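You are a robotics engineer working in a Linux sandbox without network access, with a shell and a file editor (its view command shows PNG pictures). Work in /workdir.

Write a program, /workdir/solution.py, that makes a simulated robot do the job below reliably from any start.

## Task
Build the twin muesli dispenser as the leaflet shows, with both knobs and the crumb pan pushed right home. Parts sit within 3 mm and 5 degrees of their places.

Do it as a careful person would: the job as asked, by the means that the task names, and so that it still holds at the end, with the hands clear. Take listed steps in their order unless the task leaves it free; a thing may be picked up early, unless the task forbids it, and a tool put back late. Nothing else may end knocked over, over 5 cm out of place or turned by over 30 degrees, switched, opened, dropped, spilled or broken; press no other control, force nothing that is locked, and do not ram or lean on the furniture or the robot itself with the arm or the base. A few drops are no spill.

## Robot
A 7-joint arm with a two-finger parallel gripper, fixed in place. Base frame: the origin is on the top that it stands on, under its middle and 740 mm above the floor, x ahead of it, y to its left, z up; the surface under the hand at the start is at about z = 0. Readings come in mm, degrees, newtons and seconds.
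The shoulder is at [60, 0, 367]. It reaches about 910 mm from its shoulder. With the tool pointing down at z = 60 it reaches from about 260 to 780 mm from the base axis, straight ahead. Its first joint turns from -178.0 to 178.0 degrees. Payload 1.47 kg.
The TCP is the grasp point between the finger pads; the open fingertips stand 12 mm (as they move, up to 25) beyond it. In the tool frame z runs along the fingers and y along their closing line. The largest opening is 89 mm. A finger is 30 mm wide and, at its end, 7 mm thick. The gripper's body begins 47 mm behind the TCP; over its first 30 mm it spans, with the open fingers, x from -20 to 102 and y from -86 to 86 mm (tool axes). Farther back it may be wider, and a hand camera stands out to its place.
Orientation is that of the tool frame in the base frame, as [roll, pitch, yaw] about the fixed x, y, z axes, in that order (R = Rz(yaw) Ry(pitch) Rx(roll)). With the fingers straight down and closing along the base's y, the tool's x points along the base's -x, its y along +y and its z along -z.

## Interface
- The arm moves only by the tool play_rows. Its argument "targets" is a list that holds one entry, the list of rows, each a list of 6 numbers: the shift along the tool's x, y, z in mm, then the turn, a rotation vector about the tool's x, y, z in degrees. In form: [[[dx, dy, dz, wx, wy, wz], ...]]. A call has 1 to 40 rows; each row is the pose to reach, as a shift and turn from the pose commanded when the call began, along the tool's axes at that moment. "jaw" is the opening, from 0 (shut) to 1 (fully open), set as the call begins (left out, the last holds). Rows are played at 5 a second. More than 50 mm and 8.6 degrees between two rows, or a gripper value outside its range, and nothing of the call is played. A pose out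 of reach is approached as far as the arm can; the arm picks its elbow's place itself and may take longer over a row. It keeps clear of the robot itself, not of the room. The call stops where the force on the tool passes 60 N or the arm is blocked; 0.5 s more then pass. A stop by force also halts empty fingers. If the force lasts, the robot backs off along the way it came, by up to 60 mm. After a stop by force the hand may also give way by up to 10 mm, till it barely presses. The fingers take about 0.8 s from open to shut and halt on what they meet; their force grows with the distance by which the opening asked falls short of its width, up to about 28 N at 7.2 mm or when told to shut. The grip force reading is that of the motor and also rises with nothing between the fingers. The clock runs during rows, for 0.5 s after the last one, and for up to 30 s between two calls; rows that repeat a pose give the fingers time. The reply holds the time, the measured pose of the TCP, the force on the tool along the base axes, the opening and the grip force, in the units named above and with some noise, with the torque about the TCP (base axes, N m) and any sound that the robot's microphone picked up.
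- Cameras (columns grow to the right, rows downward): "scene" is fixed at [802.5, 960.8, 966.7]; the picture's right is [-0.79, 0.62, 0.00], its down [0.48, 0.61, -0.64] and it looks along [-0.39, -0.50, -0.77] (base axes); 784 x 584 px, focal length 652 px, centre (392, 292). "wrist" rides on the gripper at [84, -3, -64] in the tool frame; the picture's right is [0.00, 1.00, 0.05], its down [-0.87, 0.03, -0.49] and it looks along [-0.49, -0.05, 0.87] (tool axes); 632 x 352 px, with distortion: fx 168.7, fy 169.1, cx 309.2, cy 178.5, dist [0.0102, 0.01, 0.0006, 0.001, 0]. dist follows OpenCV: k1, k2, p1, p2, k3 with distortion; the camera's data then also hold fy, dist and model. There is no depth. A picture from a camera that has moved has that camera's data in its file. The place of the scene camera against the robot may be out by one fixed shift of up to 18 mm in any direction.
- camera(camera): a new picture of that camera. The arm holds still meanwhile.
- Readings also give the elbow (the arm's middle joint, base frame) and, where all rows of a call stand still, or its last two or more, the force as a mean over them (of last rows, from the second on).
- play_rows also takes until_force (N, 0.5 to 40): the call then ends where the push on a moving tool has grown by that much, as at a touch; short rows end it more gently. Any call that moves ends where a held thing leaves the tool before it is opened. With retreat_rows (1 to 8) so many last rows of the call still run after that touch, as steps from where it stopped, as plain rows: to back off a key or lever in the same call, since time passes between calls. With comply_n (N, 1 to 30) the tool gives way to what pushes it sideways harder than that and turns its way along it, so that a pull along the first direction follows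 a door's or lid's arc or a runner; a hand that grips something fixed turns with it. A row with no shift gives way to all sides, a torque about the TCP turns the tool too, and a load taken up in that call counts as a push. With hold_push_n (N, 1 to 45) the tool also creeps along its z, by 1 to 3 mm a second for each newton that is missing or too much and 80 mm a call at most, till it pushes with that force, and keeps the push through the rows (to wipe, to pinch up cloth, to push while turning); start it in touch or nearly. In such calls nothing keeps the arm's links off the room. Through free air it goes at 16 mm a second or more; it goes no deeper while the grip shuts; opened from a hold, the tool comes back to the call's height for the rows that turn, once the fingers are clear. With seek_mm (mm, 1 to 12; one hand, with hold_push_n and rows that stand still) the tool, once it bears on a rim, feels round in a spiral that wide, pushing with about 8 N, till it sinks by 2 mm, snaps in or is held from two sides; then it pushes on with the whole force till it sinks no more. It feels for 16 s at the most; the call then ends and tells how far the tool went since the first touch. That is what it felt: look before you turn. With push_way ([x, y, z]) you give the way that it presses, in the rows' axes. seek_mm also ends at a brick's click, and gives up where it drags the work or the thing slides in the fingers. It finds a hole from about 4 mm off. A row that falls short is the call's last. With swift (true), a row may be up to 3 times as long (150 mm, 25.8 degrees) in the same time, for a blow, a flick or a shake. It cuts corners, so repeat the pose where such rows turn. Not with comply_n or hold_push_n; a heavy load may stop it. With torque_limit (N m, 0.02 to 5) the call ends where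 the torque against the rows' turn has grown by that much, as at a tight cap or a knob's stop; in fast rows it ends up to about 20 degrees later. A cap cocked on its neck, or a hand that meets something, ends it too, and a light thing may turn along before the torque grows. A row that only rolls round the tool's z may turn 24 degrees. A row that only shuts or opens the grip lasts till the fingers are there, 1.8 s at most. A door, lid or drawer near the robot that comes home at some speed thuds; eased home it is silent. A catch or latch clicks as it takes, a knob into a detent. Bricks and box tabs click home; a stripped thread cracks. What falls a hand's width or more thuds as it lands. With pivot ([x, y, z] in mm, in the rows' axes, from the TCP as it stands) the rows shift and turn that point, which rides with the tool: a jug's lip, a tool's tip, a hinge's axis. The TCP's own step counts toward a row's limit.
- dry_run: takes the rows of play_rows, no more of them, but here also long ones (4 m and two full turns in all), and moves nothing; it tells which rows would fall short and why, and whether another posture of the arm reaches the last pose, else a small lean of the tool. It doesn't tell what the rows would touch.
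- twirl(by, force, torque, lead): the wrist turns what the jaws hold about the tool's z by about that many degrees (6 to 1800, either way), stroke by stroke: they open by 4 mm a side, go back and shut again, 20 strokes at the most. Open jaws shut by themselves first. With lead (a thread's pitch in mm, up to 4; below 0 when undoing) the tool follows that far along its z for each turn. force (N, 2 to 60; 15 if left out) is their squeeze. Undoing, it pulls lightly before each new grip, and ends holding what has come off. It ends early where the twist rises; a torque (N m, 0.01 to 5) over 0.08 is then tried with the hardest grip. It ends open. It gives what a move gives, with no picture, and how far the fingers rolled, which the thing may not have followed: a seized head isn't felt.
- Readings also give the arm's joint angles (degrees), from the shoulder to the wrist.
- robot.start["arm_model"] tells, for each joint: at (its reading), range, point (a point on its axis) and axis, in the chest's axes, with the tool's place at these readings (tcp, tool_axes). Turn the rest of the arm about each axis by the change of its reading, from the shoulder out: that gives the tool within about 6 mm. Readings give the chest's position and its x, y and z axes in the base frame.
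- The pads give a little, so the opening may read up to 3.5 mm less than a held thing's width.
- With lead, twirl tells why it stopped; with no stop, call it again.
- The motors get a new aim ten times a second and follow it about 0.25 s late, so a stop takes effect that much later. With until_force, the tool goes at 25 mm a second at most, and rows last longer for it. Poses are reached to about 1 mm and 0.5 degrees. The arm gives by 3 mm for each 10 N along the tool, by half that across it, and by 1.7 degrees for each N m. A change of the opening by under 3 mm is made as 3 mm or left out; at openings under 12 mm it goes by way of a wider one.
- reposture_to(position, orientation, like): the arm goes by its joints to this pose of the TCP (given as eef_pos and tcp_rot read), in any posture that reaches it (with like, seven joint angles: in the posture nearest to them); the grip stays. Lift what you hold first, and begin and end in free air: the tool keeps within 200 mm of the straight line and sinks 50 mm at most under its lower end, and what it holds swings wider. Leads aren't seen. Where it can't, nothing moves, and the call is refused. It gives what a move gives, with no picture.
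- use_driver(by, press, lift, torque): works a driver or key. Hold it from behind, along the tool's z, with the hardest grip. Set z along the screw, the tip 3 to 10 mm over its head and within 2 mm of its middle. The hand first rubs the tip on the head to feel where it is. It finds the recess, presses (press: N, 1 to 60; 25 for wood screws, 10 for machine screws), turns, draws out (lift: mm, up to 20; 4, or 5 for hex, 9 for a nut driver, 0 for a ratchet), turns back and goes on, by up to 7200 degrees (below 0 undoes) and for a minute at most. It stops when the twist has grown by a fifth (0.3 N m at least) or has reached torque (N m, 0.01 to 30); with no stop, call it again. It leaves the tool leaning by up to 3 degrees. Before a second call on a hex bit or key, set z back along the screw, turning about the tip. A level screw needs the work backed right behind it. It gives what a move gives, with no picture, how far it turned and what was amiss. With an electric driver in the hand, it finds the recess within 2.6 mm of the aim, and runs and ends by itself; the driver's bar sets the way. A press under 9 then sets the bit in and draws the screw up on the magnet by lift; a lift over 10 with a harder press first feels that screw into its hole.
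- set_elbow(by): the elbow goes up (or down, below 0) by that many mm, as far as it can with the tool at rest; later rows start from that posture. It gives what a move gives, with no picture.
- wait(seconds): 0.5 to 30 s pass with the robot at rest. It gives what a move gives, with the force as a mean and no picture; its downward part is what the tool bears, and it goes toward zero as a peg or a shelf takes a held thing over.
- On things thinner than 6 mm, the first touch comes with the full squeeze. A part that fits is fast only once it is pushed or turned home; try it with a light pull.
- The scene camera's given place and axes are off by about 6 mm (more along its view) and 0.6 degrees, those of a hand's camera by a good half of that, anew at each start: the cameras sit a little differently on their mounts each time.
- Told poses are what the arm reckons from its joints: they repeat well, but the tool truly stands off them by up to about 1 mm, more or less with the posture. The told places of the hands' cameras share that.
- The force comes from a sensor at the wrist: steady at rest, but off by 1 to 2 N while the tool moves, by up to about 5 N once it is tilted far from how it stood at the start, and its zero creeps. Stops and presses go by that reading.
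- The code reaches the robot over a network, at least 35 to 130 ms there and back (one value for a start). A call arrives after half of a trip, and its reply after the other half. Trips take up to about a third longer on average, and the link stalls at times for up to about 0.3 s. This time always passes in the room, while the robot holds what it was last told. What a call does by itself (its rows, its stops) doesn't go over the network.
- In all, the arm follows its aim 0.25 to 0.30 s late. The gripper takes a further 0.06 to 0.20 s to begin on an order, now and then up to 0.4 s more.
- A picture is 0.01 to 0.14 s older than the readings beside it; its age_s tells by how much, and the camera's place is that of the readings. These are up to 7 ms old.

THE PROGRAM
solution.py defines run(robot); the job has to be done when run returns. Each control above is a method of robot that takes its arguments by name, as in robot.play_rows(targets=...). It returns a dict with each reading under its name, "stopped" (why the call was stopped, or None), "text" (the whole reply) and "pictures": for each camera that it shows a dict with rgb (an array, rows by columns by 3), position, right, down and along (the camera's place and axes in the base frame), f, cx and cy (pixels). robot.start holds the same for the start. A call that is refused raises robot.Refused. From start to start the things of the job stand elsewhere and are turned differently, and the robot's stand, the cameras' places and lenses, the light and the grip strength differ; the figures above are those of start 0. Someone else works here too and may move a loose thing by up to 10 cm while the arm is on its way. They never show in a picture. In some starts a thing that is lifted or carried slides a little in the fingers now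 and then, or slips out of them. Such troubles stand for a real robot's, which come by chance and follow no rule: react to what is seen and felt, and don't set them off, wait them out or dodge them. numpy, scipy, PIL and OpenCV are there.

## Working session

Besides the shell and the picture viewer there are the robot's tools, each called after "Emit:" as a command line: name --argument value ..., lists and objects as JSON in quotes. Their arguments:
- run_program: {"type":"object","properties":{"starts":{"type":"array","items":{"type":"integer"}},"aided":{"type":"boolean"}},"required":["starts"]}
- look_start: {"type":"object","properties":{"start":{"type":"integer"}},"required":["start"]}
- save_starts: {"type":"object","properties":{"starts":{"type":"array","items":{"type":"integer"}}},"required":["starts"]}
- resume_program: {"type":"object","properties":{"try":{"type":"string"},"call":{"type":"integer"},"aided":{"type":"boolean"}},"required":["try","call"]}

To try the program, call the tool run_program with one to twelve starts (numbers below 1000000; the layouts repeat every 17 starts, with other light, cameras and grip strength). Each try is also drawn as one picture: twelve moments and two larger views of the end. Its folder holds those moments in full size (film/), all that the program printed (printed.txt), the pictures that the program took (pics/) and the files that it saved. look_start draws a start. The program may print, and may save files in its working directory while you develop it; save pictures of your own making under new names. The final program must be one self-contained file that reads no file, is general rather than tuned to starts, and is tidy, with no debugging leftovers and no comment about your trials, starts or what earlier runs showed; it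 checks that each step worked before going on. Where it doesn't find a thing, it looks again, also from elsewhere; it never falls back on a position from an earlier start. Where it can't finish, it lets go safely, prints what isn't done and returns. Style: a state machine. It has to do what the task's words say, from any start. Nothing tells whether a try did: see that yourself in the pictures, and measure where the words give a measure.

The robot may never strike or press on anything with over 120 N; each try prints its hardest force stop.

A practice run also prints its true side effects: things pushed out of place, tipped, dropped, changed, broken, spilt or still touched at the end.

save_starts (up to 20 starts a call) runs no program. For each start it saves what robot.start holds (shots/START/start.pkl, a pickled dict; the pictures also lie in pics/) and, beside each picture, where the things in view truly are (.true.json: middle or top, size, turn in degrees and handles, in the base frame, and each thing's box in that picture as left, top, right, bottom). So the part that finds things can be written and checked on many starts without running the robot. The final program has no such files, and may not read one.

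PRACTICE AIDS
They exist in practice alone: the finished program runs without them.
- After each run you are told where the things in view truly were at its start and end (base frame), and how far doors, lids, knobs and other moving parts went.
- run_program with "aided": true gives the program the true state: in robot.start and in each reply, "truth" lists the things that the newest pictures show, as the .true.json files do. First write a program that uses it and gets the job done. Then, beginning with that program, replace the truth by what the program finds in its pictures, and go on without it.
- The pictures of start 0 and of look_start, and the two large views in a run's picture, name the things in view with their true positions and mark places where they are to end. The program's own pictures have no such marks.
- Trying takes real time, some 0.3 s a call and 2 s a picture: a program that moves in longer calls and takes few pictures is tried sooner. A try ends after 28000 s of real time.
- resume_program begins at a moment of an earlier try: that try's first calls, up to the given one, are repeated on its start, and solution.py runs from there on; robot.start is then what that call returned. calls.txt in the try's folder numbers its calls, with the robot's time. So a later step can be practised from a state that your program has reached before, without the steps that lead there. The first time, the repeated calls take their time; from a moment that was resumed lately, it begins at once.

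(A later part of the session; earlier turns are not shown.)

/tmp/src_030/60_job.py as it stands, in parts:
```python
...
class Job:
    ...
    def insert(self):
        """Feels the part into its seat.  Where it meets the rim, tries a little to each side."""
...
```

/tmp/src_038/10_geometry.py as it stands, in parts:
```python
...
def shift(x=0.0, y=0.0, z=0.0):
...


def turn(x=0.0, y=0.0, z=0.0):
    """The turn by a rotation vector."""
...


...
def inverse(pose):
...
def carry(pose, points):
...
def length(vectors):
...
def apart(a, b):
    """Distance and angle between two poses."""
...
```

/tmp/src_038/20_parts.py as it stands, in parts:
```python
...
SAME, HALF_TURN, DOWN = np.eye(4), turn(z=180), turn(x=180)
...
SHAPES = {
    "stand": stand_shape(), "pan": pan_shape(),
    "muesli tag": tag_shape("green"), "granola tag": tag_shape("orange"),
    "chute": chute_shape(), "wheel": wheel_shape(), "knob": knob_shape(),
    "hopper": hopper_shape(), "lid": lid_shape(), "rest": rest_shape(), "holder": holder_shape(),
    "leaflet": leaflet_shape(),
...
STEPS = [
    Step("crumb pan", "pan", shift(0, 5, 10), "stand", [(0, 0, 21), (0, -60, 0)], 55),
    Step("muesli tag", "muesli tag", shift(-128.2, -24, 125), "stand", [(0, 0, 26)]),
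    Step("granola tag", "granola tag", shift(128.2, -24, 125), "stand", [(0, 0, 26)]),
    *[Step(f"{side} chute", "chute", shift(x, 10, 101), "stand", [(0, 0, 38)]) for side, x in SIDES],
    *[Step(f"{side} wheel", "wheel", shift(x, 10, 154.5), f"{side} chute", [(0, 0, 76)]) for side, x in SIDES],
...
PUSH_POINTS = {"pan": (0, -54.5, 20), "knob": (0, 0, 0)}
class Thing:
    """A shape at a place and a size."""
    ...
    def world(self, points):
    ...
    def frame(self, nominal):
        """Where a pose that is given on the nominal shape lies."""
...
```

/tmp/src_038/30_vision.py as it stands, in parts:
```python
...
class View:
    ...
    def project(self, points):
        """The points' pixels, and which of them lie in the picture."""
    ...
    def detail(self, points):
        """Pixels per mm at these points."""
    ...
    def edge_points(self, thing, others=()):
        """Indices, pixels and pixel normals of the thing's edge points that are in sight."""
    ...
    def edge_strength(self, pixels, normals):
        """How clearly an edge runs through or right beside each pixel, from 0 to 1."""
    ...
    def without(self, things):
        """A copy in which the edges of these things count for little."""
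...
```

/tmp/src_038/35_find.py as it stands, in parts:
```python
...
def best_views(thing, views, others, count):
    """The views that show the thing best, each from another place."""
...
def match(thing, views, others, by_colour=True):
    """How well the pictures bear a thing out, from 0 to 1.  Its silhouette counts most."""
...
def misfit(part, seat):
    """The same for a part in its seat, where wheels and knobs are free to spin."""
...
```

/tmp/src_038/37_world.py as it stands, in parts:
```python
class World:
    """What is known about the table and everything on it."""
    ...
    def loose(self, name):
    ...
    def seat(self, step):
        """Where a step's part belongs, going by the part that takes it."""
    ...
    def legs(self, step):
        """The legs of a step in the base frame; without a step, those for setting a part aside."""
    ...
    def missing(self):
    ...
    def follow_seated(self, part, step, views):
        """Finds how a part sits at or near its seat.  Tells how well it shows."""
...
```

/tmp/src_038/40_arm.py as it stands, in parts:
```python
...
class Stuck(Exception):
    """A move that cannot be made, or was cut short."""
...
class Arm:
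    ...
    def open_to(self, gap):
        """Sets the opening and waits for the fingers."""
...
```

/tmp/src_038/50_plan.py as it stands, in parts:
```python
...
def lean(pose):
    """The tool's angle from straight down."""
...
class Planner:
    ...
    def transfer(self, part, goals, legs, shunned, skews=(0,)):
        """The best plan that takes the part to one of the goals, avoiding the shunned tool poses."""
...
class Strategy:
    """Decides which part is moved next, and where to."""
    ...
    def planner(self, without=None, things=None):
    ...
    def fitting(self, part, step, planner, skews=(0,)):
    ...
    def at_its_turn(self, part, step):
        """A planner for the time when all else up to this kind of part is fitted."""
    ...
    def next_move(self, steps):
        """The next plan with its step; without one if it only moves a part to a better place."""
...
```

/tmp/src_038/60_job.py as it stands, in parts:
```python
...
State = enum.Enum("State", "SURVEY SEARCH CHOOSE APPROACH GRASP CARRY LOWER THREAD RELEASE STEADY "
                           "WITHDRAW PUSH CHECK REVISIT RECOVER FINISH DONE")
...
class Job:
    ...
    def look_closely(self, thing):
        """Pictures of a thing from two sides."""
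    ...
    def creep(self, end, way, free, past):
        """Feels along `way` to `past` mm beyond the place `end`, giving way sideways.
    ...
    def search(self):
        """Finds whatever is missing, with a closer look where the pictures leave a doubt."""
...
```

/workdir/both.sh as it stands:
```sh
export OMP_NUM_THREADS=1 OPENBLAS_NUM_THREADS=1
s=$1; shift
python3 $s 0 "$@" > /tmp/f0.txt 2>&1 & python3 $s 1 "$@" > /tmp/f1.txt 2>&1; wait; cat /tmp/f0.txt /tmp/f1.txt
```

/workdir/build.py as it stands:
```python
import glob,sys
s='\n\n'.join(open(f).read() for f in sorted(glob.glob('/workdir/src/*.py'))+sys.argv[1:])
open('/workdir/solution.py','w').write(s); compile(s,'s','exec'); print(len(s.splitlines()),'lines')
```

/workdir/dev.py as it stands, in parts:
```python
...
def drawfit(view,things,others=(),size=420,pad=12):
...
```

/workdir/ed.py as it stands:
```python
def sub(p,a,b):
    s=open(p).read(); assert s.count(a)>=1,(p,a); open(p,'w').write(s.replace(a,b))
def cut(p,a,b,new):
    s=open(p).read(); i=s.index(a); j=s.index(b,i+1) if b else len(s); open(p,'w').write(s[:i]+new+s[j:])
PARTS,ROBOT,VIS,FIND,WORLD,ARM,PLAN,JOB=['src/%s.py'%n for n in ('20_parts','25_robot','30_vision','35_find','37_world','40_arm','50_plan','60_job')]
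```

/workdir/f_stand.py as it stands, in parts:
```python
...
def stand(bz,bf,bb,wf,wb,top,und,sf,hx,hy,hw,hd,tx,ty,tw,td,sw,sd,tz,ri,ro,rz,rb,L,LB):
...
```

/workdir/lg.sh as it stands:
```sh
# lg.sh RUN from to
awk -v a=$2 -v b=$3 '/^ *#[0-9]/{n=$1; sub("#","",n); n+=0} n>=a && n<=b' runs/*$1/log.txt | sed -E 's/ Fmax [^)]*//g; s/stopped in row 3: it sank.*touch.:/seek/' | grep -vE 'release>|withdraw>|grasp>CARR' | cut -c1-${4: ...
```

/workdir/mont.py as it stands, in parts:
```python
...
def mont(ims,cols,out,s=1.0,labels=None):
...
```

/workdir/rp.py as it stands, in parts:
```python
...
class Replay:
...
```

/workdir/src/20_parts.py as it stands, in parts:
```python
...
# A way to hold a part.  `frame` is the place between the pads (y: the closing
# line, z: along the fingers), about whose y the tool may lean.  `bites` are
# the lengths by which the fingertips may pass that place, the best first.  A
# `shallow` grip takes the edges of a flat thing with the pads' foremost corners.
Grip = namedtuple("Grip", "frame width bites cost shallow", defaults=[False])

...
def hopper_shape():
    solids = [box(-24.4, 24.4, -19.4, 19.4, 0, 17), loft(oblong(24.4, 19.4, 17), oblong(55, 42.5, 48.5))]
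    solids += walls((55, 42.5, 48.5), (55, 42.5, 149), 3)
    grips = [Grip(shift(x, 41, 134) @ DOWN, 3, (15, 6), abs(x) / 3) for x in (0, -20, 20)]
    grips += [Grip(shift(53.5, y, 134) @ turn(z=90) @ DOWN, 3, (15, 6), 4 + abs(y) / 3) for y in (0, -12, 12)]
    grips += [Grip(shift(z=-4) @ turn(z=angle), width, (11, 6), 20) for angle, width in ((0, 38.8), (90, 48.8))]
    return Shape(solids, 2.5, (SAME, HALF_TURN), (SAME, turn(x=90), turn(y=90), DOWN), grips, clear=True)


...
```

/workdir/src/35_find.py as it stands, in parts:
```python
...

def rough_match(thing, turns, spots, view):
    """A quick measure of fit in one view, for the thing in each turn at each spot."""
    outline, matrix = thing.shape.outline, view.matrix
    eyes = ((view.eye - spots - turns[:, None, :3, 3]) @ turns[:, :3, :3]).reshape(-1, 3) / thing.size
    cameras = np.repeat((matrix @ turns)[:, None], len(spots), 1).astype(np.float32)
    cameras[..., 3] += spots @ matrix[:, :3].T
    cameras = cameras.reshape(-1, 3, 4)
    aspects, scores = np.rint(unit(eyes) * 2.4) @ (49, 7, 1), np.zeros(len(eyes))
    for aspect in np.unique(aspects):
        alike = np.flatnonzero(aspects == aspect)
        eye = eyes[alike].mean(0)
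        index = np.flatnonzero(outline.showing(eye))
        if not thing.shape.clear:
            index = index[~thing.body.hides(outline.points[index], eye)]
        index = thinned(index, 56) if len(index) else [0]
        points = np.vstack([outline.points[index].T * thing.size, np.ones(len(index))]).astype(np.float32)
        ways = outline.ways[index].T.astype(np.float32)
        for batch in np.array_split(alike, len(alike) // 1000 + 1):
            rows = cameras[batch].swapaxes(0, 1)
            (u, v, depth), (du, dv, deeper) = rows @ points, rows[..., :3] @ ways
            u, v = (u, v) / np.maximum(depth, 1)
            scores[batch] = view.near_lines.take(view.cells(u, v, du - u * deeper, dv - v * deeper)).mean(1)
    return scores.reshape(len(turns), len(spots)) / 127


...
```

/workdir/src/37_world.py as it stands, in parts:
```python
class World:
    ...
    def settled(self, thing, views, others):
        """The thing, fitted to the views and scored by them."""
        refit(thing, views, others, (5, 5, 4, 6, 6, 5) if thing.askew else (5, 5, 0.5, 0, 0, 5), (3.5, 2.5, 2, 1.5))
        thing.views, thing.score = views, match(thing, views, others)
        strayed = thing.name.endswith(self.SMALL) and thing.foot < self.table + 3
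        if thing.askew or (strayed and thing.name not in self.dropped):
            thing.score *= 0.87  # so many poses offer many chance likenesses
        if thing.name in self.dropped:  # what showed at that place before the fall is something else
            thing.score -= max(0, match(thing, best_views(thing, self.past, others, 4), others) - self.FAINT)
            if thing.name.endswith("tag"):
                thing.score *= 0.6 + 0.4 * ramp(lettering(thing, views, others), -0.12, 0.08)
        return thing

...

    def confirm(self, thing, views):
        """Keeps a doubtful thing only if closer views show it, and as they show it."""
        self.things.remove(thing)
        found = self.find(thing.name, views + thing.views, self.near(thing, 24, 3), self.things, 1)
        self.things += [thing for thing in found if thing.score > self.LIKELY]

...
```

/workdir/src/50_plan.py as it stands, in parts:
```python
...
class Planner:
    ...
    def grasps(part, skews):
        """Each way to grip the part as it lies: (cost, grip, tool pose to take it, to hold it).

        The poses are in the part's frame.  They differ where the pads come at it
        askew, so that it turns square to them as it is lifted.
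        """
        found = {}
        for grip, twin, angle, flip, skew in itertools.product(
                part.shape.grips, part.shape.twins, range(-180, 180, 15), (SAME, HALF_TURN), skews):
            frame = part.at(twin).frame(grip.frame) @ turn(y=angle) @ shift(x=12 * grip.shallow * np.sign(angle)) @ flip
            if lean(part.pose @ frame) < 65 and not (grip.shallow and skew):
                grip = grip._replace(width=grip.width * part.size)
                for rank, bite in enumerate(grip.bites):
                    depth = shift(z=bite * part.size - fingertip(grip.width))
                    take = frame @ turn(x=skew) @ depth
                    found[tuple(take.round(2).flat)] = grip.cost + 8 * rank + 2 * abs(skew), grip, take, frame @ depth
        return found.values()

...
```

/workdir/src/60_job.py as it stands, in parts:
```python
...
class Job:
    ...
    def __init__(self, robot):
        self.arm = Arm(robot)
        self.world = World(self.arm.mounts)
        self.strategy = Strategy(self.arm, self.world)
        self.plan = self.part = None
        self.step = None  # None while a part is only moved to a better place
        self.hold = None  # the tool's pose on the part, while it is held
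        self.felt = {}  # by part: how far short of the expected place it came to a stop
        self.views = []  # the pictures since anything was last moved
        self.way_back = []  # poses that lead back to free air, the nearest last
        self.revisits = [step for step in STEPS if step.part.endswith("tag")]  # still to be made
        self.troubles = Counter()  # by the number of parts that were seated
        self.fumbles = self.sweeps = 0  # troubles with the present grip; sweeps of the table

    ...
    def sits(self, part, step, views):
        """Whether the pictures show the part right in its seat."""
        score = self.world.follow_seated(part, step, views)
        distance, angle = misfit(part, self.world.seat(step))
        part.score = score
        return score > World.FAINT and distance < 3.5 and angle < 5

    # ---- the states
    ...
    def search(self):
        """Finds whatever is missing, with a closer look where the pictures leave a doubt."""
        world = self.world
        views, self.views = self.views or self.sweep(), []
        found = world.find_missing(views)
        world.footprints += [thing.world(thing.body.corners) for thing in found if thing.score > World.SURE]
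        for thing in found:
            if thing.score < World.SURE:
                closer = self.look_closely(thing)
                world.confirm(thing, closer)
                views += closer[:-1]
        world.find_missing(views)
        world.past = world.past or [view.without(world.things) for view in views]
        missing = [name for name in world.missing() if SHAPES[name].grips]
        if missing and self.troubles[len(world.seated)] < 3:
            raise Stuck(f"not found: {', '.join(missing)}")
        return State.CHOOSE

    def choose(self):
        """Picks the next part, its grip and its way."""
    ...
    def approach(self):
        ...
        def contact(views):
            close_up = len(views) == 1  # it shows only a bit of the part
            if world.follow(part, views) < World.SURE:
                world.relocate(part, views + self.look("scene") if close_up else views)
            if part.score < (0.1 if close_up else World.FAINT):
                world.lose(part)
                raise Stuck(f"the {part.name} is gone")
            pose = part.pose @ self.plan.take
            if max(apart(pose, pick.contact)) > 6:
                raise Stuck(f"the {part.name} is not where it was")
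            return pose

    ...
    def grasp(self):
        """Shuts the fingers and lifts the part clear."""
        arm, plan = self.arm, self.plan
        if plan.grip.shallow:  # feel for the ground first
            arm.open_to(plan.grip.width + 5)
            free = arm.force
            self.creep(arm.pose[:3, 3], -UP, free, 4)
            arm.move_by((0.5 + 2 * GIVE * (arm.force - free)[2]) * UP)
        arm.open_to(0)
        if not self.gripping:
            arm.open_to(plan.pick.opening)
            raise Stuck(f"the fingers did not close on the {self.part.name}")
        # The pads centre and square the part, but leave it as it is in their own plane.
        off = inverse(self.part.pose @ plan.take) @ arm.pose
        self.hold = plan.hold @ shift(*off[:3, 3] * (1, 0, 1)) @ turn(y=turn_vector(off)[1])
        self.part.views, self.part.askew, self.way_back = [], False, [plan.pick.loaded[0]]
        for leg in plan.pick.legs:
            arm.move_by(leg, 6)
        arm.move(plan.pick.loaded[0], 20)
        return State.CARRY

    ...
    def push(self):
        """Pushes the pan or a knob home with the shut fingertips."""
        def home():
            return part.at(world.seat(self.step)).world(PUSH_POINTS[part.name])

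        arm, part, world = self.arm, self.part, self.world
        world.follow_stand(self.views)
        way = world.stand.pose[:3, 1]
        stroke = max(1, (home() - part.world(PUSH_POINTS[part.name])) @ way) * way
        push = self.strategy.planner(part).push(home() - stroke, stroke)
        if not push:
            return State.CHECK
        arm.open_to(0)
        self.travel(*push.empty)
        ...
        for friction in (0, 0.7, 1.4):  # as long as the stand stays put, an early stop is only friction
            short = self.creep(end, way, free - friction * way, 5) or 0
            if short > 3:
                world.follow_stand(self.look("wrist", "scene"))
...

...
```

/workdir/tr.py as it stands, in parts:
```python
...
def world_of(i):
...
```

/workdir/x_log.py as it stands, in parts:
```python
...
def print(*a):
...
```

```bash
cd /workdir && export OMP_NUM_THREADS=1 OPENBLAS_NUM_THREADS=1 && cat > t_rev.py <<'E'
from tr import *
for i in range(int(sys.argv[1]),17,2):
    arm,T,st=world_of(i); w=World(arm.mounts); w.stand,w.things=st,T; S=Strategy(arm,w); o=[]
    for s in STEPS:
        p=w.loose(s.part)[0]; p.pose=w.seat(s); w.seated[s.label]=p
        if s.label in('right knob','right lid'):
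            for t in STEPS[1:3]:
                tag=w.seated[t.label]; r=S.planner(tag).transfer(tag,[tag.pose],w.legs(t),[])
                o.append(f"{r.cost:.0f}(w{r.grip.width:.0f} x{r.grip.frame[0,3]:.0f} L{lean(r.put.contact):.0f})" if r else 'NONE')
    print(i,*o,flush=True)
E
sh both.sh t_rev.py
```

```text
0 1(w4 x0 L0) 1(w4 x0 L0) 77(w4 x24 L30) 56(w4 x24 L30)
2 1(w4 x0 L0) 1(w4 x0 L0) 64(w4 x24 L30) 59(w4 x24 L30)
4 1(w4 x0 L0) 0(w4 x0 L0) 71(w4 x24 L30) NONE
6 14(w4 x0 L0) 1(w4 x0 L0) 84(w4 x24 L30) 57(w4 x24 L30)
8 1(w4 x0 L0) 1(w4 x0 L0) 81(w4 x24 L30) 57(w4 x24 L30)
10 30(w4 x0 L15) 1(w4 x0 L0) 61(w4 x24 L30) 58(w4 x24 L30)
12 3(w4 x0 L0) 1(w4 x0 L0) 73(w4 x24 L30) 59(w4 x24 L30)
14 20(w4 x0 L0) 1(w4 x0 L0) 76(w4 x24 L30) 58(w4 x24 L30)
16 1(w4 x0 L0) 0(w4 x0 L0) 102(w4 x24 L60) NONE
1 1(w4 x0 L0) 1(w4 x0 L0) 67(w4 x24 L30) 56(w4 x24 L30)
3 15(w4 x0 L0) 1(w4 x0 L0) 67(w4 x24 L30) 58(w4 x24 L30)
5 12(w4 x0 L15) 1(w4 x0 L0) 63(w4 x24 L30) 59(w4 x24 L30)
7 14(w4 x0 L0) 1(w4 x0 L0) 78(w4 x24 L30) 60(w4 x24 L30)
9 3(w4 x0 L0) 1(w4 x0 L0) 83(w4 x24 L30) 58(w4 x24 L30)
11 19(w4 x0 L0) 1(w4 x0 L0) 81(w4 x24 L30) 58(w4 x24 L30)
13 11(w4 x0 L15) 1(w4 x0 L0) 74(w4 x24 L30) 57(w4 x24 L30)
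15 17(w4 x0 L0) 1(w4 x0 L0) 63(w4 x24 L30) 59(w4 x24 L30)
```

```bash
cd /workdir && export OMP_NUM_THREADS=1 OPENBLAS_NUM_THREADS=1 && cat > /tmp/e.py <<'E'
import sys; sys.path.insert(0,'/workdir')
from ed import *
sub(PARTS,'''# line, z: along the fingers), about whose y the tool may lean.  `bites` are
# the lengths by which the fingertips may pass that place, the best first.  A
# `shallow` grip takes the edges of a flat thing with the pads' foremost corners.
Grip = namedtuple("Grip", "frame width bites cost shallow", defaults=[False])''',
'''# line, z: along the fingers), about whose y the tool may lean by up to `span`.
# `bites` are the lengths by which the fingertips may pass that place, the best first.
# A `shallow` grip takes the edges of a flat thing with the pads' foremost corners.
Grip = namedtuple("Grip", "frame width bites cost shallow span", defaults=[False, 180])''')
sub(PARTS,'''    grips += [Grip(shift(z=-4) @ turn(z=angle), width, (11, 6), 20) for angle, width in ((0, 38.8), (90, 48.8))]''',
'''    grips += [Grip(shift(z=-2) @ turn(z=angle), width, (17, 11), 20, span=90) for angle, width in ((0, 38.8), (90, 48.8))]''')
sub(PLAN,'''            if lean(part.pose @ frame) < 65 and not (grip.shallow and skew):''','''            if lean(part.pose @ frame) < 65 and abs(angle) <= grip.span and not (grip.shallow and skew):''')
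sub(FIND,'''def rough_match(''','''def handle_match(pan, views, others):
    """Like `match`, but for as much of the pan's handle as stands clear of its rim in the pictures."""
    points, edges = pan.shape.outline.points, [[0.25] * 10]
    for view in views:
        _, pixels, normals = view.edge_points(pan, others)
        rim = cKDTree(view.project(pan.world(points[points[:, 2] < 15]))[0])
        clear = rim.query(pixels)[0] > 2.5 + 2 * view.detail(pan.middle)
        if clear.any():
            edges.append(view.edge_strength(pixels[clear], normals[clear]))
    return np.concatenate(edges).mean()


def rough_match(''')
sub(WORLD,'''        strayed = thing.name.endswith(self.SMALL)''','''        if thing.name == "pan":  # only the handle tells its front from its back
            thing.score += 0.3 * (handle_match(thing, views, others) - 0.3)
        strayed = thing.name.endswith(self.SMALL)''')
sub(JOB,'''        self.felt = {}  # by part: how far short of the expected place it came to a stop
''','''        self.felt = defaultdict(lambda: np.inf)  # by part: how far short of its place it was felt to stop
''')
sub(JOB,'''        """Whether the pictures show the part right in its seat."""
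        score = self.world.follow_seated(part, step, views)
        distance, angle = misfit(part, self.world.seat(step))
        part.score = score
        return score > World.FAINT and distance < 3.5 and angle < 5
''','''        """Whether the pictures show the part in its seat.  If it was felt home, they have only to bear that out."""
        part.score = self.world.follow_seated(part, step, views)
        distance, angle = misfit(part, self.world.seat(step))
        allowance = 2.5 if self.felt[part] < 2 else 0
        return part.score > World.FAINT and distance < 3.5 + allowance and angle < 5 + allowance
''')
sub(JOB,'''        missing = [name for name in world.missing() if SHAPES[name].grips]
        if missing and''','''        missing = [name for name in world.missing() if SHAPES[name].grips]
        if self.step in self.steps_left and self.step.part in missing:  # it may have dropped into its seat
            self.part = Thing(self.step.part, world.seat(self.step), world.stand.size)
            if world.find_seated(self.part, self.step, self.look_closely(self.part)):
                return State.CHECK
        if missing and''')
sub(WORLD,'''    def confirm(self''','''    def find_seated(self, part, step, views):
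        """Adds a missing part if the views show it at or near its seat.  Tells whether they do."""
        views = [view.without(self.things) for view in views]
        self.follow_seated(part, step, views)
        if match(part, views, self.things) > self.LIKELY:
            self.things.append(part)
        return part in self.things

    def confirm(self''')
sub(JOB,'''            close_up = len(views) == 1  # it shows only a bit of the part
''','''            close_up = len(views) == 1  # it shows only a bit of the part, if anything
            if not best_views(part, views, world.things, 1):
                return part.pose @ self.plan.take
''')
sub(JOB,'''            arm.open_to(plan.pick.opening)
            raise Stuck(f"the fingers did not close''','''            arm.open_to(plan.pick.opening)
            if self.part.name == "pan":  # then its handle is on the other side
                self.part.pose = self.part.pose @ HALF_TURN
            raise Stuck(f"the fingers did not close''')
sub(JOB,'''        self.part.views, self.part.askew, self.way_back = [], False, [plan.pick.loaded[0]]
''','''        self.part.views, self.part.askew, self.way_back = [], False, [plan.pick.loaded[0]]
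        self.felt.pop(self.part, None)
''')
sub(JOB,'''        if not push:
            return State.CHECK
''','''        self.felt.pop(part, None)
        if not push:
            return State.CHECK
''')
sub(JOB,'''            short = self.creep(end, way, free - friction * way, 5) or 0
''','''            short = self.felt[part] = self.creep(end, way, free - friction * way, 5) or 0
''')
E
python3 /tmp/e.py; cat src/00_head.py
```

```text
"""Builds the twin muesli dispenser.

The parts are found by fitting edge models to the pictures of both cameras.
Grasps and paths are planned against those models, every part is fed into its
seat by feel, and each step is checked before the next.  The job itself is the
state machine `Job` at the end of this file.

Units: mm, degrees, newtons.  Poses are 4x4 matrices in the base frame.
"""
import contextlib
import copy
import enum
import functools
import itertools
from collections import Counter, namedtuple

import cv2
import numpy as np
from scipy.optimize import linprog
from scipy.spatial import ConvexHull, cKDTree
from scipy.spatial.transform import Rotation
```

```bash
cd /workdir && sed -i 's/from collections import Counter, namedtuple/from collections import Counter, defaultdict, namedtuple/' src/00_head.py && cat > t_chk.py <<'E'
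import glob,re,sys,numpy as np
from collections import defaultdict
D=defaultdict(list)
for f in sorted(glob.glob(f'runs/{sys.argv[1]}*/log.txt')):
    k=None
    for l in open(f):
        m=re.search(r'== \w+ (\w+)',l)
        if m: k=m[1]
        if 'check>' in l:
            for j,s in enumerate(re.findall(r'seated\[([^|]*)\|(\d+)',l)):
                v=np.array(s[0].split(','),float); a=v[3:] if k not in('wheel','knob') else v[[3,5]]
                D[k].append((np.linalg.norm(v[:3]),np.linalg.norm(a),int(s[1])))
for k,v in D.items():
    v=np.array(v); print(k,len(v),'d',np.sort(v[:,0])[-7:].round(1),'a',np.sort(v[:,1])[-5:].round(1),'s',np.sort(v[:,2])[:5])
E
python3 t_chk.py '03[4-9]'
```

```text
pan 17 d [ 2.2  2.2  2.5  2.5  2.7  3.  19. ] a [1.9 1.9 2.  2.  2.1] s [32. 34. 51. 51. 53.]
tag 30 d [1.4 1.7 1.8 1.8 2.5 3.2 5.6] a [1.5 1.6 2.  2.1 2.4] s [51. 51. 56. 56. 57.]
chute 27 d [1.7 1.7 1.8 1.8 1.9 2.2 2.4] a [1.  1.  1.  1.  1.5] s [48. 63. 63. 63. 64.]
wheel 29 d [3.3 3.5 3.6 3.8 4.1 4.5 5.6] a [1.1 1.2 1.2 1.5 1.6] s [39. 47. 49. 49. 49.]
knob 45 d [ 1.6  1.8  2.1  2.1  2.2  2.9 10.1] a [1.8 2.  2.1 2.6 4.1] s [43. 47. 48. 48. 49.]
hopper 16 d [1.2 1.3 1.4 1.6 1.6 1.6 1.7] a [0.3 0.4 0.4 0.5 0.7] s [40. 45. 46. 46. 47.]
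lid 14 d [1.2 1.3 1.7 2.  2.2 2.4 2.4] a [0.9 0.9 0.9 1.  1.1] s [66. 67. 68. 70. 70.]
```

```bash
cd /workdir && export OMP_NUM_THREADS=1 OPENBLAS_NUM_THREADS=1 && cat > /tmp/e.py <<'E'
import sys; sys.path.insert(0,'/workdir')
from ed import *
sub(JOB,'''        allowance = 2.5 if self.felt[part] < 2 else 0
        return part.score > World.FAINT and distance < 3.5 + allowance and angle < 5 + allowance
''','''        felt_home = self.felt[part] < 2.5 and part.name not in PUSH_POINTS
        return part.score > World.FAINT and distance < (7 if felt_home else 3.5) and angle < 5
''')
sub(JOB,'''        self.felt.pop(part, None)
        if not push:''','''        if not push:''')
sub(JOB,'short = self.felt[part] = self.creep(end','short = self.creep(end')
E
python3 /tmp/e.py; (python3 t_plan.py 8 4 > /tmp/p0.txt 2>&1 & python3 t_plan.py 13 > /tmp/p1.txt 2>&1; wait; cat /tmp/p0.txt /tmp/p1.txt); cat > /tmp/t1.py <<'E'
import sys; sys.path.insert(0,'/workdir')
from rp import *
R=Replay('038_start76')
w,p=R.world(127); w.footprints=[t.world(t.body.corners) for t in R.world([n for n,x in R.shots.items() if x['state']=='approach'][0])[0].things]; w.scene_known=True
S=Strategy(R.arm,w); steps=[s for s in STEPS if s.label not in w.seated]
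def d(plan): return plan and (round(plan.cost),round(plan.grip.width),lean(plan.pick.contact).round(),lean(plan.put.contact).round(),'skew',apart(plan.take,plan.hold)[1].round(),plan.hold[:3,2:].T.round(2).tolist())
plan,step=S.next_move(steps); print(d(plan))
for st in STEPS[9:11]:
  for sk in ((0,),(-15,15,-30,30)): print(st.label,sk,d(S.fitting(p,st,S.at_its_turn(p,st),sk)))
E
python3 /tmp/t1.py
```

```text
8: PARK hopp 56(w49 L15,0;3,0 j5 2) [11] PARK lid 50(w22 L45,45;5,4 j5 64) [12] PARK whee 37(w45 L15,15;10,4 j5 -31) [33] hopp 57(w3 L60,30;7,1 j5 -102) [11] t 70
4: PARK lid 26(w22 L30,30;0,3 j5 -1) [12] PARK whee 87(w56 L21,15;34,2 j5 24) [12] knob 32(w32 L0,0;7,25 j5 0) [11] PARK knob 39(w32 L15,15;25,3 j5 11) [12] hopp 58(w3 L60,30;7,2 j5 -7) [22] t 68
13: PARK hopp 21(w39 L0,0;0,1 j5 -0) [11] chut 49(w3 L15,15;23,3 j5 38) [23] whee 44(w56 L15,15;7,17 j5 41) [22] hopp 51(w3 L45,45;5,2 j5 -44) [22] t 87
(70, 48, np.float64(15.0), np.float64(0.0), 'skew', np.float64(15.0), [[-0.0, -1.0, 0.0], [0.0, 12.1, -1.96]])
left hopper (0,) None
left hopper (-15, 15, -30, 30) None
right hopper (0,) None
right hopper (-15, 15, -30, 30) None
```

```bash
cd /workdir && python3 build.py x_log.py
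```

```text
2456 lines
```

Emit:
run_program --starts '[76,98,93,89]' --aided true

```text
start 76: the program ran to its end; ended at 1685 s after 1023 calls; force stops 0; side effects: mu lid b on the floor; picture: runs/039_start76/film.png
truly, at the start (base frame, mm): crumb pan middle [598.0, -23.0, 10.0], turned 40.0 degrees; muesli tag middle [277.0, -396.0, 20.0], turned 11.0 degrees; chute middle [295.0, 153.0, 38.0], turned -62.0 degrees; paddle wheel middle [259.0, -75.0, 12.0], turned 25.0 degrees; portion knob middle [449.0, -245.0, 14.0], turned 79.0 degrees; hopper middle [144.0, -306.0, 65.0], turned -44.0 degrees; hopper lid middle [694.0, 140.0, 8.0], turned -129.0 degrees; granola tag middle [472.0, -189.0, 20.0], turned 78.0 degrees; chute middle [507.0, 397.0, 38.0], turned -161.0 degrees; paddle wheel middle [618.0, 289.0, 12.0], turned 35.0 degrees; portion knob middle [223.0, -397.0, 14.0], turned 12.0 degrees; hopper middle [638.0, 501.0, 34.0], turned -132.0 degrees; hopper lid middle [839.0, 296.0, 8.0], turned 81.0 degrees; dispenser stand middle [449.0, 90.0, 59.0], turned 53.0 degrees; leaflet middle [431.0, 526.0, 117.0], turned 49.0 degrees; hopper holder middle [706.0, 352.0, 3.0], turned 50.0 degrees
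truly, at the end (base frame, mm): crumb pan middle [444.0, 96.0, 20.0], turned 54.0 degrees; muesli tag middle [392.0, -23.0, 137.0], turned 53.0 degrees; chute middle [400.0, 44.0, 138.0], turned -127.0 degrees; paddle wheel middle [400.0, 45.0, 144.0], turned 53.0 degrees; portion knob middle [413.0, 35.0, 144.0], turned 53.0 degrees; hopper middle [480.0, 151.0, 243.0], turned -126.0 degrees; hopper lid middle [401.0, 44.0, 326.0], turned 53.0 degrees; granola tag middle [541.0, 179.0, 137.0], turned 54.0 degrees; chute middle [480.0, 151.0, 138.0], turned -126.0 degrees; paddle wheel middle [480.0, 153.0, 144.0], turned 54.0 degrees; portion knob middle [493.0, 143.0, 144.0], turned 54.0 degrees; hopper middle [401.0, 43.0, 243.0], turned -127.0 degrees; hopper lid middle [960.0, 200.0, -732.0], turned 160.0 degrees
APPROACH: the hopper is not where it was
APPROACH: something has been moved
GRASP: stopped in row 4: the held thing left the tool; the commanded pose is now the measured one
CARRY: the held thing left the tool; the commanded pose is now the measured one
APPROACH: something has been moved
CHOOSE: there is no way to take the lid
CHOOSE: there is no way to take the lid
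CHOOSE: there is no way to take the lid
Not fitted: right lid
END mem 866

start 98: the program ran to its end; ended at 1038 s after 767 calls; force stops 0; side effects: none; picture: runs/039_start98/film.png
truly, at the start (base frame, mm): 
truly, at the end (base frame, mm): crumb pan middle [378.0, 7.0, 22.0], turned 50.0 degrees; muesli tag middle [315.0, -115.0, 147.0], turned -130.0 degrees; chute middle [328.0, -44.0, 147.0], turned -131.0 degrees; paddle wheel middle [417.0, 65.0, 154.0], turned -130.0 degrees; portion knob middle [339.0, -54.0, 154.0], turned 49.0 degrees; hopper middle [327.0, -44.0, 259.0], turned 50.0 degrees; hopper lid middle [327.0, -44.0, 346.0], turned 50.0 degrees; granola tag middle [485.0, 89.0, 147.0], turned -130.0 degrees; chute middle [418.0, 64.0, 147.0], turned -130.0 degrees; paddle wheel middle [326.0, -43.0, 154.0], turned 49.0 degrees; portion knob middle [429.0, 54.0, 154.0], turned 50.0 degrees; hopper middle [417.0, 64.0, 259.0], turned 50.0 degrees; hopper lid middle [417.0, 63.0, 346.0], turned 50.0 degrees
The dispenser is built.
END left wheel[-0.1,2.5,1;-1,0] left lid[-0.3,1.1,2.4;0,0] right lid[-1.3,0.4,2.4;0,0] mem 612

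start 93: the program ran to its end; ended at 1083 s after 699 calls; force stops 0; side effects: none; picture: runs/039_start93/film.png
truly, at the start (base frame, mm): crumb pan middle [598.0, -23.0, 10.0], turned 40.0 degrees; muesli tag middle [277.0, -396.0, 20.0], turned 11.0 degrees; chute middle [295.0, 153.0, 38.0], turned -62.0 degrees; paddle wheel middle [259.0, -75.0, 12.0], turned 25.0 degrees; portion knob middle [449.0, -245.0, 14.0], turned 79.0 degrees; hopper middle [144.0, -306.0, 65.0], turned -44.0 degrees; hopper lid middle [694.0, 140.0, 8.0], turned -129.0 degrees; granola tag middle [472.0, -189.0, 20.0], turned 78.0 degrees; chute middle [507.0, 397.0, 38.0], turned -161.0 degrees; paddle wheel middle [618.0, 289.0, 12.0], turned 35.0 degrees; portion knob middle [223.0, -397.0, 14.0], turned 12.0 degrees; hopper middle [625.0, 510.0, 34.0], turned -124.0 degrees; hopper lid middle [839.0, 296.0, 8.0], turned 81.0 degrees; parts rest middle [458.0, -208.0, 3.0], turned 79.0 degrees; dispenser stand middle [449.0, 90.0, 59.0], turned 53.0 degrees; hopper holder middle [218.0, -205.0, 3.0], turned 47.0 degrees
truly, at the end (base frame, mm): crumb pan middle [446.0, 94.0, 20.0], turned 53.0 degrees; muesli tag middle [393.0, -25.0, 137.0], turned 53.0 degrees; chute middle [402.0, 42.0, 138.0], turned -127.0 degrees; paddle wheel middle [340.0, 238.0, 12.0], turned -180.0 degrees; portion knob middle [449.0, -245.0, 14.0], turned 79.0 degrees; hopper middle [144.0, -306.0, 65.0], turned -44.0 degrees; hopper lid middle [694.0, 140.0, 8.0], turned -129.0 degrees; granola tag middle [542.0, 177.0, 137.0], turned 53.0 degrees; chute middle [482.0, 149.0, 138.0], turned -126.0 degrees; paddle wheel middle [401.0, 42.0, 144.0], turned 53.0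 degrees; portion knob middle [223.0, -397.0, 14.0], turned 12.0 degrees; hopper middle [625.0, 510.0, 34.0], turned -124.0 degrees; hopper lid middle [583.0, -58.0, 8.0], turned -90.0 degrees; dispenser stand middle [449.0, 90.0, 59.0], turned 53.0 degrees; leaflet middle [413.0, 538.0, 117.0], turned 54.0 degrees; hopper holder middle [706.0, 352.0, 3.0], turned 50.0 degrees
CARRY: the stand or the part has shifted
CARRY: the stand or the part has shifted
CARRY: the stand or the part has shifted
LOWER: the wheel does not go in
LOWER: the wheel does not go in
LOWER: the wheel does not go in
CARRY: the stand or the part has shifted
LOWER: the wheel does not go in
CARRY: the stand or the part has shifted
LOWER: the wheel does not go in
LOWER: the wheel does not go in
Not fitted: right wheel, left knob, right knob, left hopper, right hopper, left lid, right lid
END mem 686

start 89: the program ran to its end; ended at 1179 s after 880 calls; force stops 0; side effects: none; picture: runs/039_start89/film.png
truly, at the start (base frame, mm): crumb pan middle [451.0, 376.0, 10.0], turned 75.0 degrees; muesli tag middle [319.0, -105.0, 20.0], turned -154.0 degrees; chute middle [119.0, 417.0, 38.0], turned 114.0 degrees; paddle wheel middle [217.0, 174.0, 12.0], turned 90.0 degrees; portion knob middle [479.0, 587.0, 14.0], turned -116.0 degrees; hopper middle [384.0, 19.0, 34.0], turned -102.0 degrees; hopper lid middle [461.0, 125.0, 9.0], turned 67.0 degrees; granola tag middle [446.0, 541.0, 20.0], turned -121.0 degrees; chute middle [279.0, 588.0, 38.0], turned 144.0 degrees; paddle wheel middle [365.0, 577.0, 12.0], turned 77.0 degrees; portion knob middle [390.0, -111.0, 14.0], turned -144.0 degrees; hopper middle [185.0, 693.0, 64.0], turned 178.0 degrees; hopper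 lid middle [490.0, 696.0, 9.0], turned 12.0 degrees; dispenser stand middle [274.0, 382.0, 58.0], turned 84.0 degrees
truly, at the end (base frame, mm): crumb pan middle [266.0, 382.0, 20.0], turned 84.0 degrees; muesli tag middle [280.0, 258.0, 133.0], turned -96.0 degrees; chute middle [268.0, 447.0, 133.0], turned 84.0 degrees; paddle wheel middle [252.0, 317.0, 140.0], turned -96.0 degrees; portion knob middle [282.0, 445.0, 140.0], turned 83.0 degrees; hopper middle [253.0, 318.0, 235.0], turned 83.0 degrees; hopper lid middle [268.0, 447.0, 315.0], turned 83.0 degrees; granola tag middle [307.0, 499.0, 133.0], turned -96.0 degrees; chute middle [253.0, 318.0, 133.0], turned 84.0 degrees; paddle wheel middle [266.0, 446.0, 140.0], turned 83.0 degrees; portion knob middle [267.0, 316.0, 140.0], turned 84.0 degrees; hopper middle [268.0, 447.0, 235.0], turned 83.0 degrees; hopper lid middle [253.0, 318.0, 315.0], turned 83.0 degrees; dispenser stand middle [271.0, 382.0, 58.0], turned 84.0 degrees
The dispenser is built.
END left wheel[-2.5,2.1,0.8;0,0] right wheel[-1.2,2.8,0.8;-1,0] left lid[-1.4,1.2,2.2;-1,0] mem 722
```

```bash
cd /workdir && grep -nE "==|^[A-Z]" runs/039_start93/log.txt | cut -c1-110 | head -16; n=$(grep -m1 -n "^CARRY" runs/039_start93/log.txt | cut -d: -f1); sed -n "$((n-14)),$((n+22))p" runs/039_start93/log.txt | sed -E 's/ Fmax [^)]*//g' | cut -c1-220
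```

```text
3:#74 choose>APPR == crumb pan cost 7 w4 lean 0,0 
12:#139 choose>APPR == park lid cost 50 w22 lean 45,45  cpu103
21:#187 choose>APPR == muesli tag cost 1 w4 lean 0,0 
30:#243 choose>APPR == granola tag cost 1 w4 lean 0,0 
39:#305 choose>APPR == right chute cost 2 w55 lean 0,0 
47:#350 choose>APPR == left chute cost 4 w55 lean 0,0 
55:#395 choose>APPR == left wheel cost 4 w55 lean 0,0 
63:#444 choose>APPR == right wheel cost 76 w55 lean 0,0 
67:CARRY: the stand or the part has shifted
70:CARRY: the stand or the part has shifted
73:CARRY: the stand or the part has shifted
77:LOWER: the wheel does not go in
81:LOWER: the wheel does not go in
85:LOWER: the wheel does not go in
88:CARRY: the stand or the part has shifted
92:LOWER: the wheel does not go in
#393 withdraw>CHEC  
#395 check>CHOO  stand[0,-0.1,0|72] seated[0.7,0,-0.6,0.1,-0.6,-0.5|68]
#395 choose>APPR == left wheel cost 4 w55 lean 0,0 
#407 approach>GRAS  whee[0.1,0.2,-0.1|59] whee[0,-0.1,-0.1|64] whee[-0.3,-0.1,-0.4|64]
#410 grasp>CARR gap 54.8 
#417 carry>LOWE  held[0,1.3,1.1|66] stand[0.1,0.1,-0.1|73] held[0,0,0.1|67] stand[0,0.1,0|73] stand[-0.4,0,0|69]
#438 lower>RELE  creep(0.7)
#439 release>WITH  
#442 withdraw>CHEC  
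#444 check>CHOO  stand[0.5,-0.3,-0.1|76] seated[2.2,-0.1,3.4,0.3,-17,-0.5|50]
#444 choose>APPR == right wheel cost 76 w55 lean 0,0 
#456 approach>GRAS  whee[-0.1,0.4,0.1|59] whee[0,0.2,-0.2|64] whee[0.3,0.1,0|63]
#459 grasp>CARR gap 54.8 
#465 carry>None  held[-0.4,16,6.4|30] stand[0.1,0.1,0|70]
CARRY: the stand or the part has shifted
#466 recover>CARR  
#472 carry>None  held[0.2,15,-6.3|30] stand[-0.2,0.2,0|73] held[4.8,30,6.9|30] stand[0.1,-0.1,0|67]
CARRY: the stand or the part has shifted
#475 recover>CARR  
#481 carry>None  held[0.2,0.7,0.8|19] stand[0.1,0,-0.1|74] held[13,30,6.1|33] stand[-0.1,0.1,0|69]
CARRY: the stand or the part has shifted
#484 recover>CARR  
#490 carry>LOWE  held[-76,-21,-13|12] stand[0.3,-0.4,0.1|69] held[-90,-53,-28|10] stand[-0.1,0.3,-0.1|72] cpu7
#510 lower>None  creep(None)
LOWER: the wheel does not go in
#513 recover>CARR  
#519 carry>LOWE  held[-76,-26,-2.1|12] stand[0,-0.4,0.1|71] held[-89,-54,-28|11] stand[0,0.4,-0.1|72] cpu7
#541 lower>None  creep(None)
LOWER: the wheel does not go in
#544 recover>CARR  
#550 carry>LOWE  held[-0.2,-0.5,-0.1|10] stand[0,-0.3,0.1|71] held[-90,-53,-29|10] stand[0.1,0.3,-0.1|71] cpu7
#571 lower>None  creep(None)
LOWER: the wheel does not go in
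#574 recover>CARR  
#581 carry>None  held[-69,-20,0.8|20] stand[-0.3,-0.1,0.1|73] held[-85,-49,21|25] stand[-0.2,-0.3,0.1|72] cpu6
CARRY: the stand or the part has shifted
#584 recover>CARR  
```

```bash
cd /workdir && sh lg.sh 039_start76 120 340 200
```

```text
#127 push>CHEC  stand[0.1,-0.2,-0.1|58] creep(-0.3)
#129 check>CHOO  stand[0.1,0.9,0.2|71] seated[0.9,-1.2,1.5,1.7,-0.1,0.2|54]
#129 choose>APPR == park hopper cost 70 w48 lean 15,0  cpu24
#144 approach>None rest:999mm|60 rest:999mm|59 hopper:50mm|43 missing [] hopp[-0.3,0,0|51] hopp[-0.2,0.2,-0.1|41] hopp[-0.1,-0.5,0.1|32] cpu7
APPROACH: the hopper is not where it was
#146 recover>CHOO  
#146 choose>APPR == park lid cost 50 w22 lean 45,45  cpu17
#151 approach>None rest:999mm|59 rest:999mm|59 missing [] 
APPROACH: something has been moved
#151 recover>CHOO  
#151 choose>APPR == muesli tag cost 1 w4 lean 0,0 
#161 approach>GRAS  mues[-0.2,0,0|60] mues[0,0.1,0.1|61] mues[0,0,-0.1|66]
#171 carry>LOWE  held[0,-0.9,0.4|67] stand[-0.1,-0.3,0|68] held[0,-1.1,0.4|58] stand[-0.1,0.1,0|68] stand[0,-0.3,-0.1|74]
#201 lower>RELE  creep(-0.5) centre(1,-1,-0.2)
#203 steady>WITH  sway -0.0/[0]
#208 check>CHOO  stand[0,-0.4,0.2|70] seated[0.4,0.4,0.3,-0.1,0,-0.8|70]
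#208 choose>APPR == granola tag cost 1 w4 lean 0,0 
#220 approach>GRAS  gran[0.1,-0.1,0|47] gran[-0.4,0,0.4|60] gran[-0.1,0.1,0.2|56]
#229 carry>LOWE  held[0,-0.6,-0.4|66] stand[0,0.1,-0.1|68] held[0,-0.3,0|60] stand[0,-0.1,0|69] stand[-0.1,-0.1,0|74]
#260 lower>RELE  creep(-0.2) centre(1,-1,-0.1)
#262 steady>WITH  sway 0.1/[0]
#267 check>CHOO  stand[0.2,0.2,-0.1|70] seated[0.4,-0.3,0.3,-1.4,0.6,-0.2|61]
#267 choose>APPR == right chute cost 2 w55 lean 0,0 
#279 approach>GRAS  chut[-0.6,-0.3,-0.1|77] chut[-0.4,-0.3,0.3|77] chut[-0.2,-0.3,0.2|71]
    #282 play_rows stopped in row 4: the held thing left the tool; the commanded pose is   F [0.2, -0.2, 0.4]
#282 grasp>None gap 0.0 
GRASP: stopped in row 4: the held thing left the tool; the commanded pose is now the measured one
#284 recover>SEAR  
#309 search>CHOO wheel:2mm|47 hopper:1mm|45 missing []  cpu68
#309 choose>APPR == right chute cost 2 w55 lean 0,0 
#319 approach>GRAS  chut[-0.2,0.1,0.3|73] chut[-0.8,-1,0.6|74] chut[-0.3,0,-0.4|67]
    #323 reposture_to the held thing left the tool; the commanded pose is now the measured o {'heard': 'thud'} F [2.1, -4.4, 0.9]
#323 carry>None  
CARRY: the held thing left the tool; the commanded pose is now the measured one
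#324 recover>SEAR  
```

```bash
cd /workdir && export OMP_NUM_THREADS=1 OPENBLAS_NUM_THREADS=1 && cat > /tmp/t3.py <<'E'
import sys; sys.path.insert(0,'/workdir')
from rp import *
R=Replay('039_start93'); ns=[n for n in R.shots if 455<n<=482]; ims=[];L=[]
for n in ns:
    w,p=R.world(n); x=R.shots[n]; T=[t for t in x['truth'] or [] if t['name']=='paddle wheel' and length(t['centre']-x['pose'][:3,3])<70]
    print(n,x['cam'],x['gap'],carry(inverse(x['pose']),p.middle).round(1),[(carry(inverse(x['pose']),t['centre']).round(1),t['tilt'],t['foot_top_z']) for t in T])
    if len(ims)<5: ims.append(drawfit(R.view(n),[p],[],380,45 if x['cam']=='wrist' else 25)); L.append(n)
mont(ims,3,'v/a.png',labels=L)
E
python3 /tmp/t3.py; sh lg.sh 039_start76 780 1000 170 | grep -vE "^#[0-9]+ (check|lower|approach>GR)"
```

```text
456 wrist 75.6 [ 0.   0.3 11.2] [(array([ 0.1,  0.2, 10.8]), 90, [-8.0, 32.0])]
464 wrist 54.8 [-0.1  0.  11.2] [(array([-4.7, -0.1, 12.1]), 90, [242.0, 282.0])]
465 scene 54.8 [-0.1  0.  11.2] [(array([-4.7, -0.1, 12.1]), 90, [242.0, 282.0])]
468 wrist 54.8 [-0.5  0.  27.4] [(array([-4.5,  0.3, 11.8]), 90, [257.0, 301.0])]
469 scene 54.8 [-0.5  0.  27.4] [(array([-4.5,  0.3, 11.8]), 90, [257.0, 301.0])]
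471 wrist 54.8 [-0.5  0.  27.4] [(array([-5.3, -0.2, 11.6]), 90, [212.0, 256.0])]
472 scene 54.8 [-0.5  0.  27.4] [(array([-4.7,  0.6, 11.6]), 90, [212.0, 256.0])]
477 wrist 54.8 [ 4.3  0.  57.7] [(array([-4.1, -0.2, 12. ]), 90, [285.0, 334.0])]
478 scene 54.8 [ 4.3  0.  57.7] [(array([-4.1, -0.2, 12. ]), 90, [285.0, 334.0])]
480 wrist 54.8 [ 4.3  0.  57.7] [(array([-4.2, -0.1, 12. ]), 90, [240.0, 289.0])]
481 scene 54.8 [ 4.3  0.  57.7] [(array([-4.2, -0.1, 12. ]), 90, [240.0, 289.0])]
    #793 reposture_to  {'heard': 'thud'} F [0.2, 0.6, 1.8]
    #794 reposture_to  {'heard': 'thud'} F [0.8, -0.3, 0.6]
#799 carry>LOWE  held[-26,63,-49|21] stand[-0.1,0.8,0.2|63] held[-0.8,8.9,-7.3|23] stand[0.1,0.3,0.1|60] cpu12
#824 recover>CHOO  
#824 choose>APPR == left hopper cost 57 w3 lean 60,30 
#831 approach>None lid:214mm|1 missing [] 
APPROACH: something has been moved
#831 recover>CHOO  
#831 choose>APPR == left hopper cost 61 w3 lean 45,45 
#860 carry>LOWE  held[0,0,0|51] stand[-0.3,-0.7,-0.3|57] held[0,0,0.2|53] stand[0.1,-0.1,0|55] stand[0.5,0.7,0.7|39]
    #871 play_rows seek [2.1, -1.6, -8.3]} F [1.1, 0.2, -0.7]
#879 choose>APPR == left lid cost 8 w22 lean 15,15  cpu8
#903 carry>LOWE  held[-0.1,0.3,0.2|64] stand[0.1,-0.1,0|62] held[0.1,-0.6,0.3|66] stand[0.1,0.1,0|60] stand[0.2,-0.4,0|61]
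#923 choose>None   cpu69
CHOOSE: there is no way to take the lid
#924 recover>SEAR  
#959 search>CHOO wheel:2mm|50 hopper:1mm|46 knob:1mm|47 lid:434mm|44 missing []  cpu26
#959 choose>None   cpu63
CHOOSE: there is no way to take the lid
#959 recover>SEAR  
#988 search>CHOO wheel:2mm|50 hopper:1mm|46 knob:1mm|47 lid:461mm|42 missing []  cpu25
#988 choose>None   cpu64
CHOOSE: there is no way to take the lid
#988 recover>SEAR  
```

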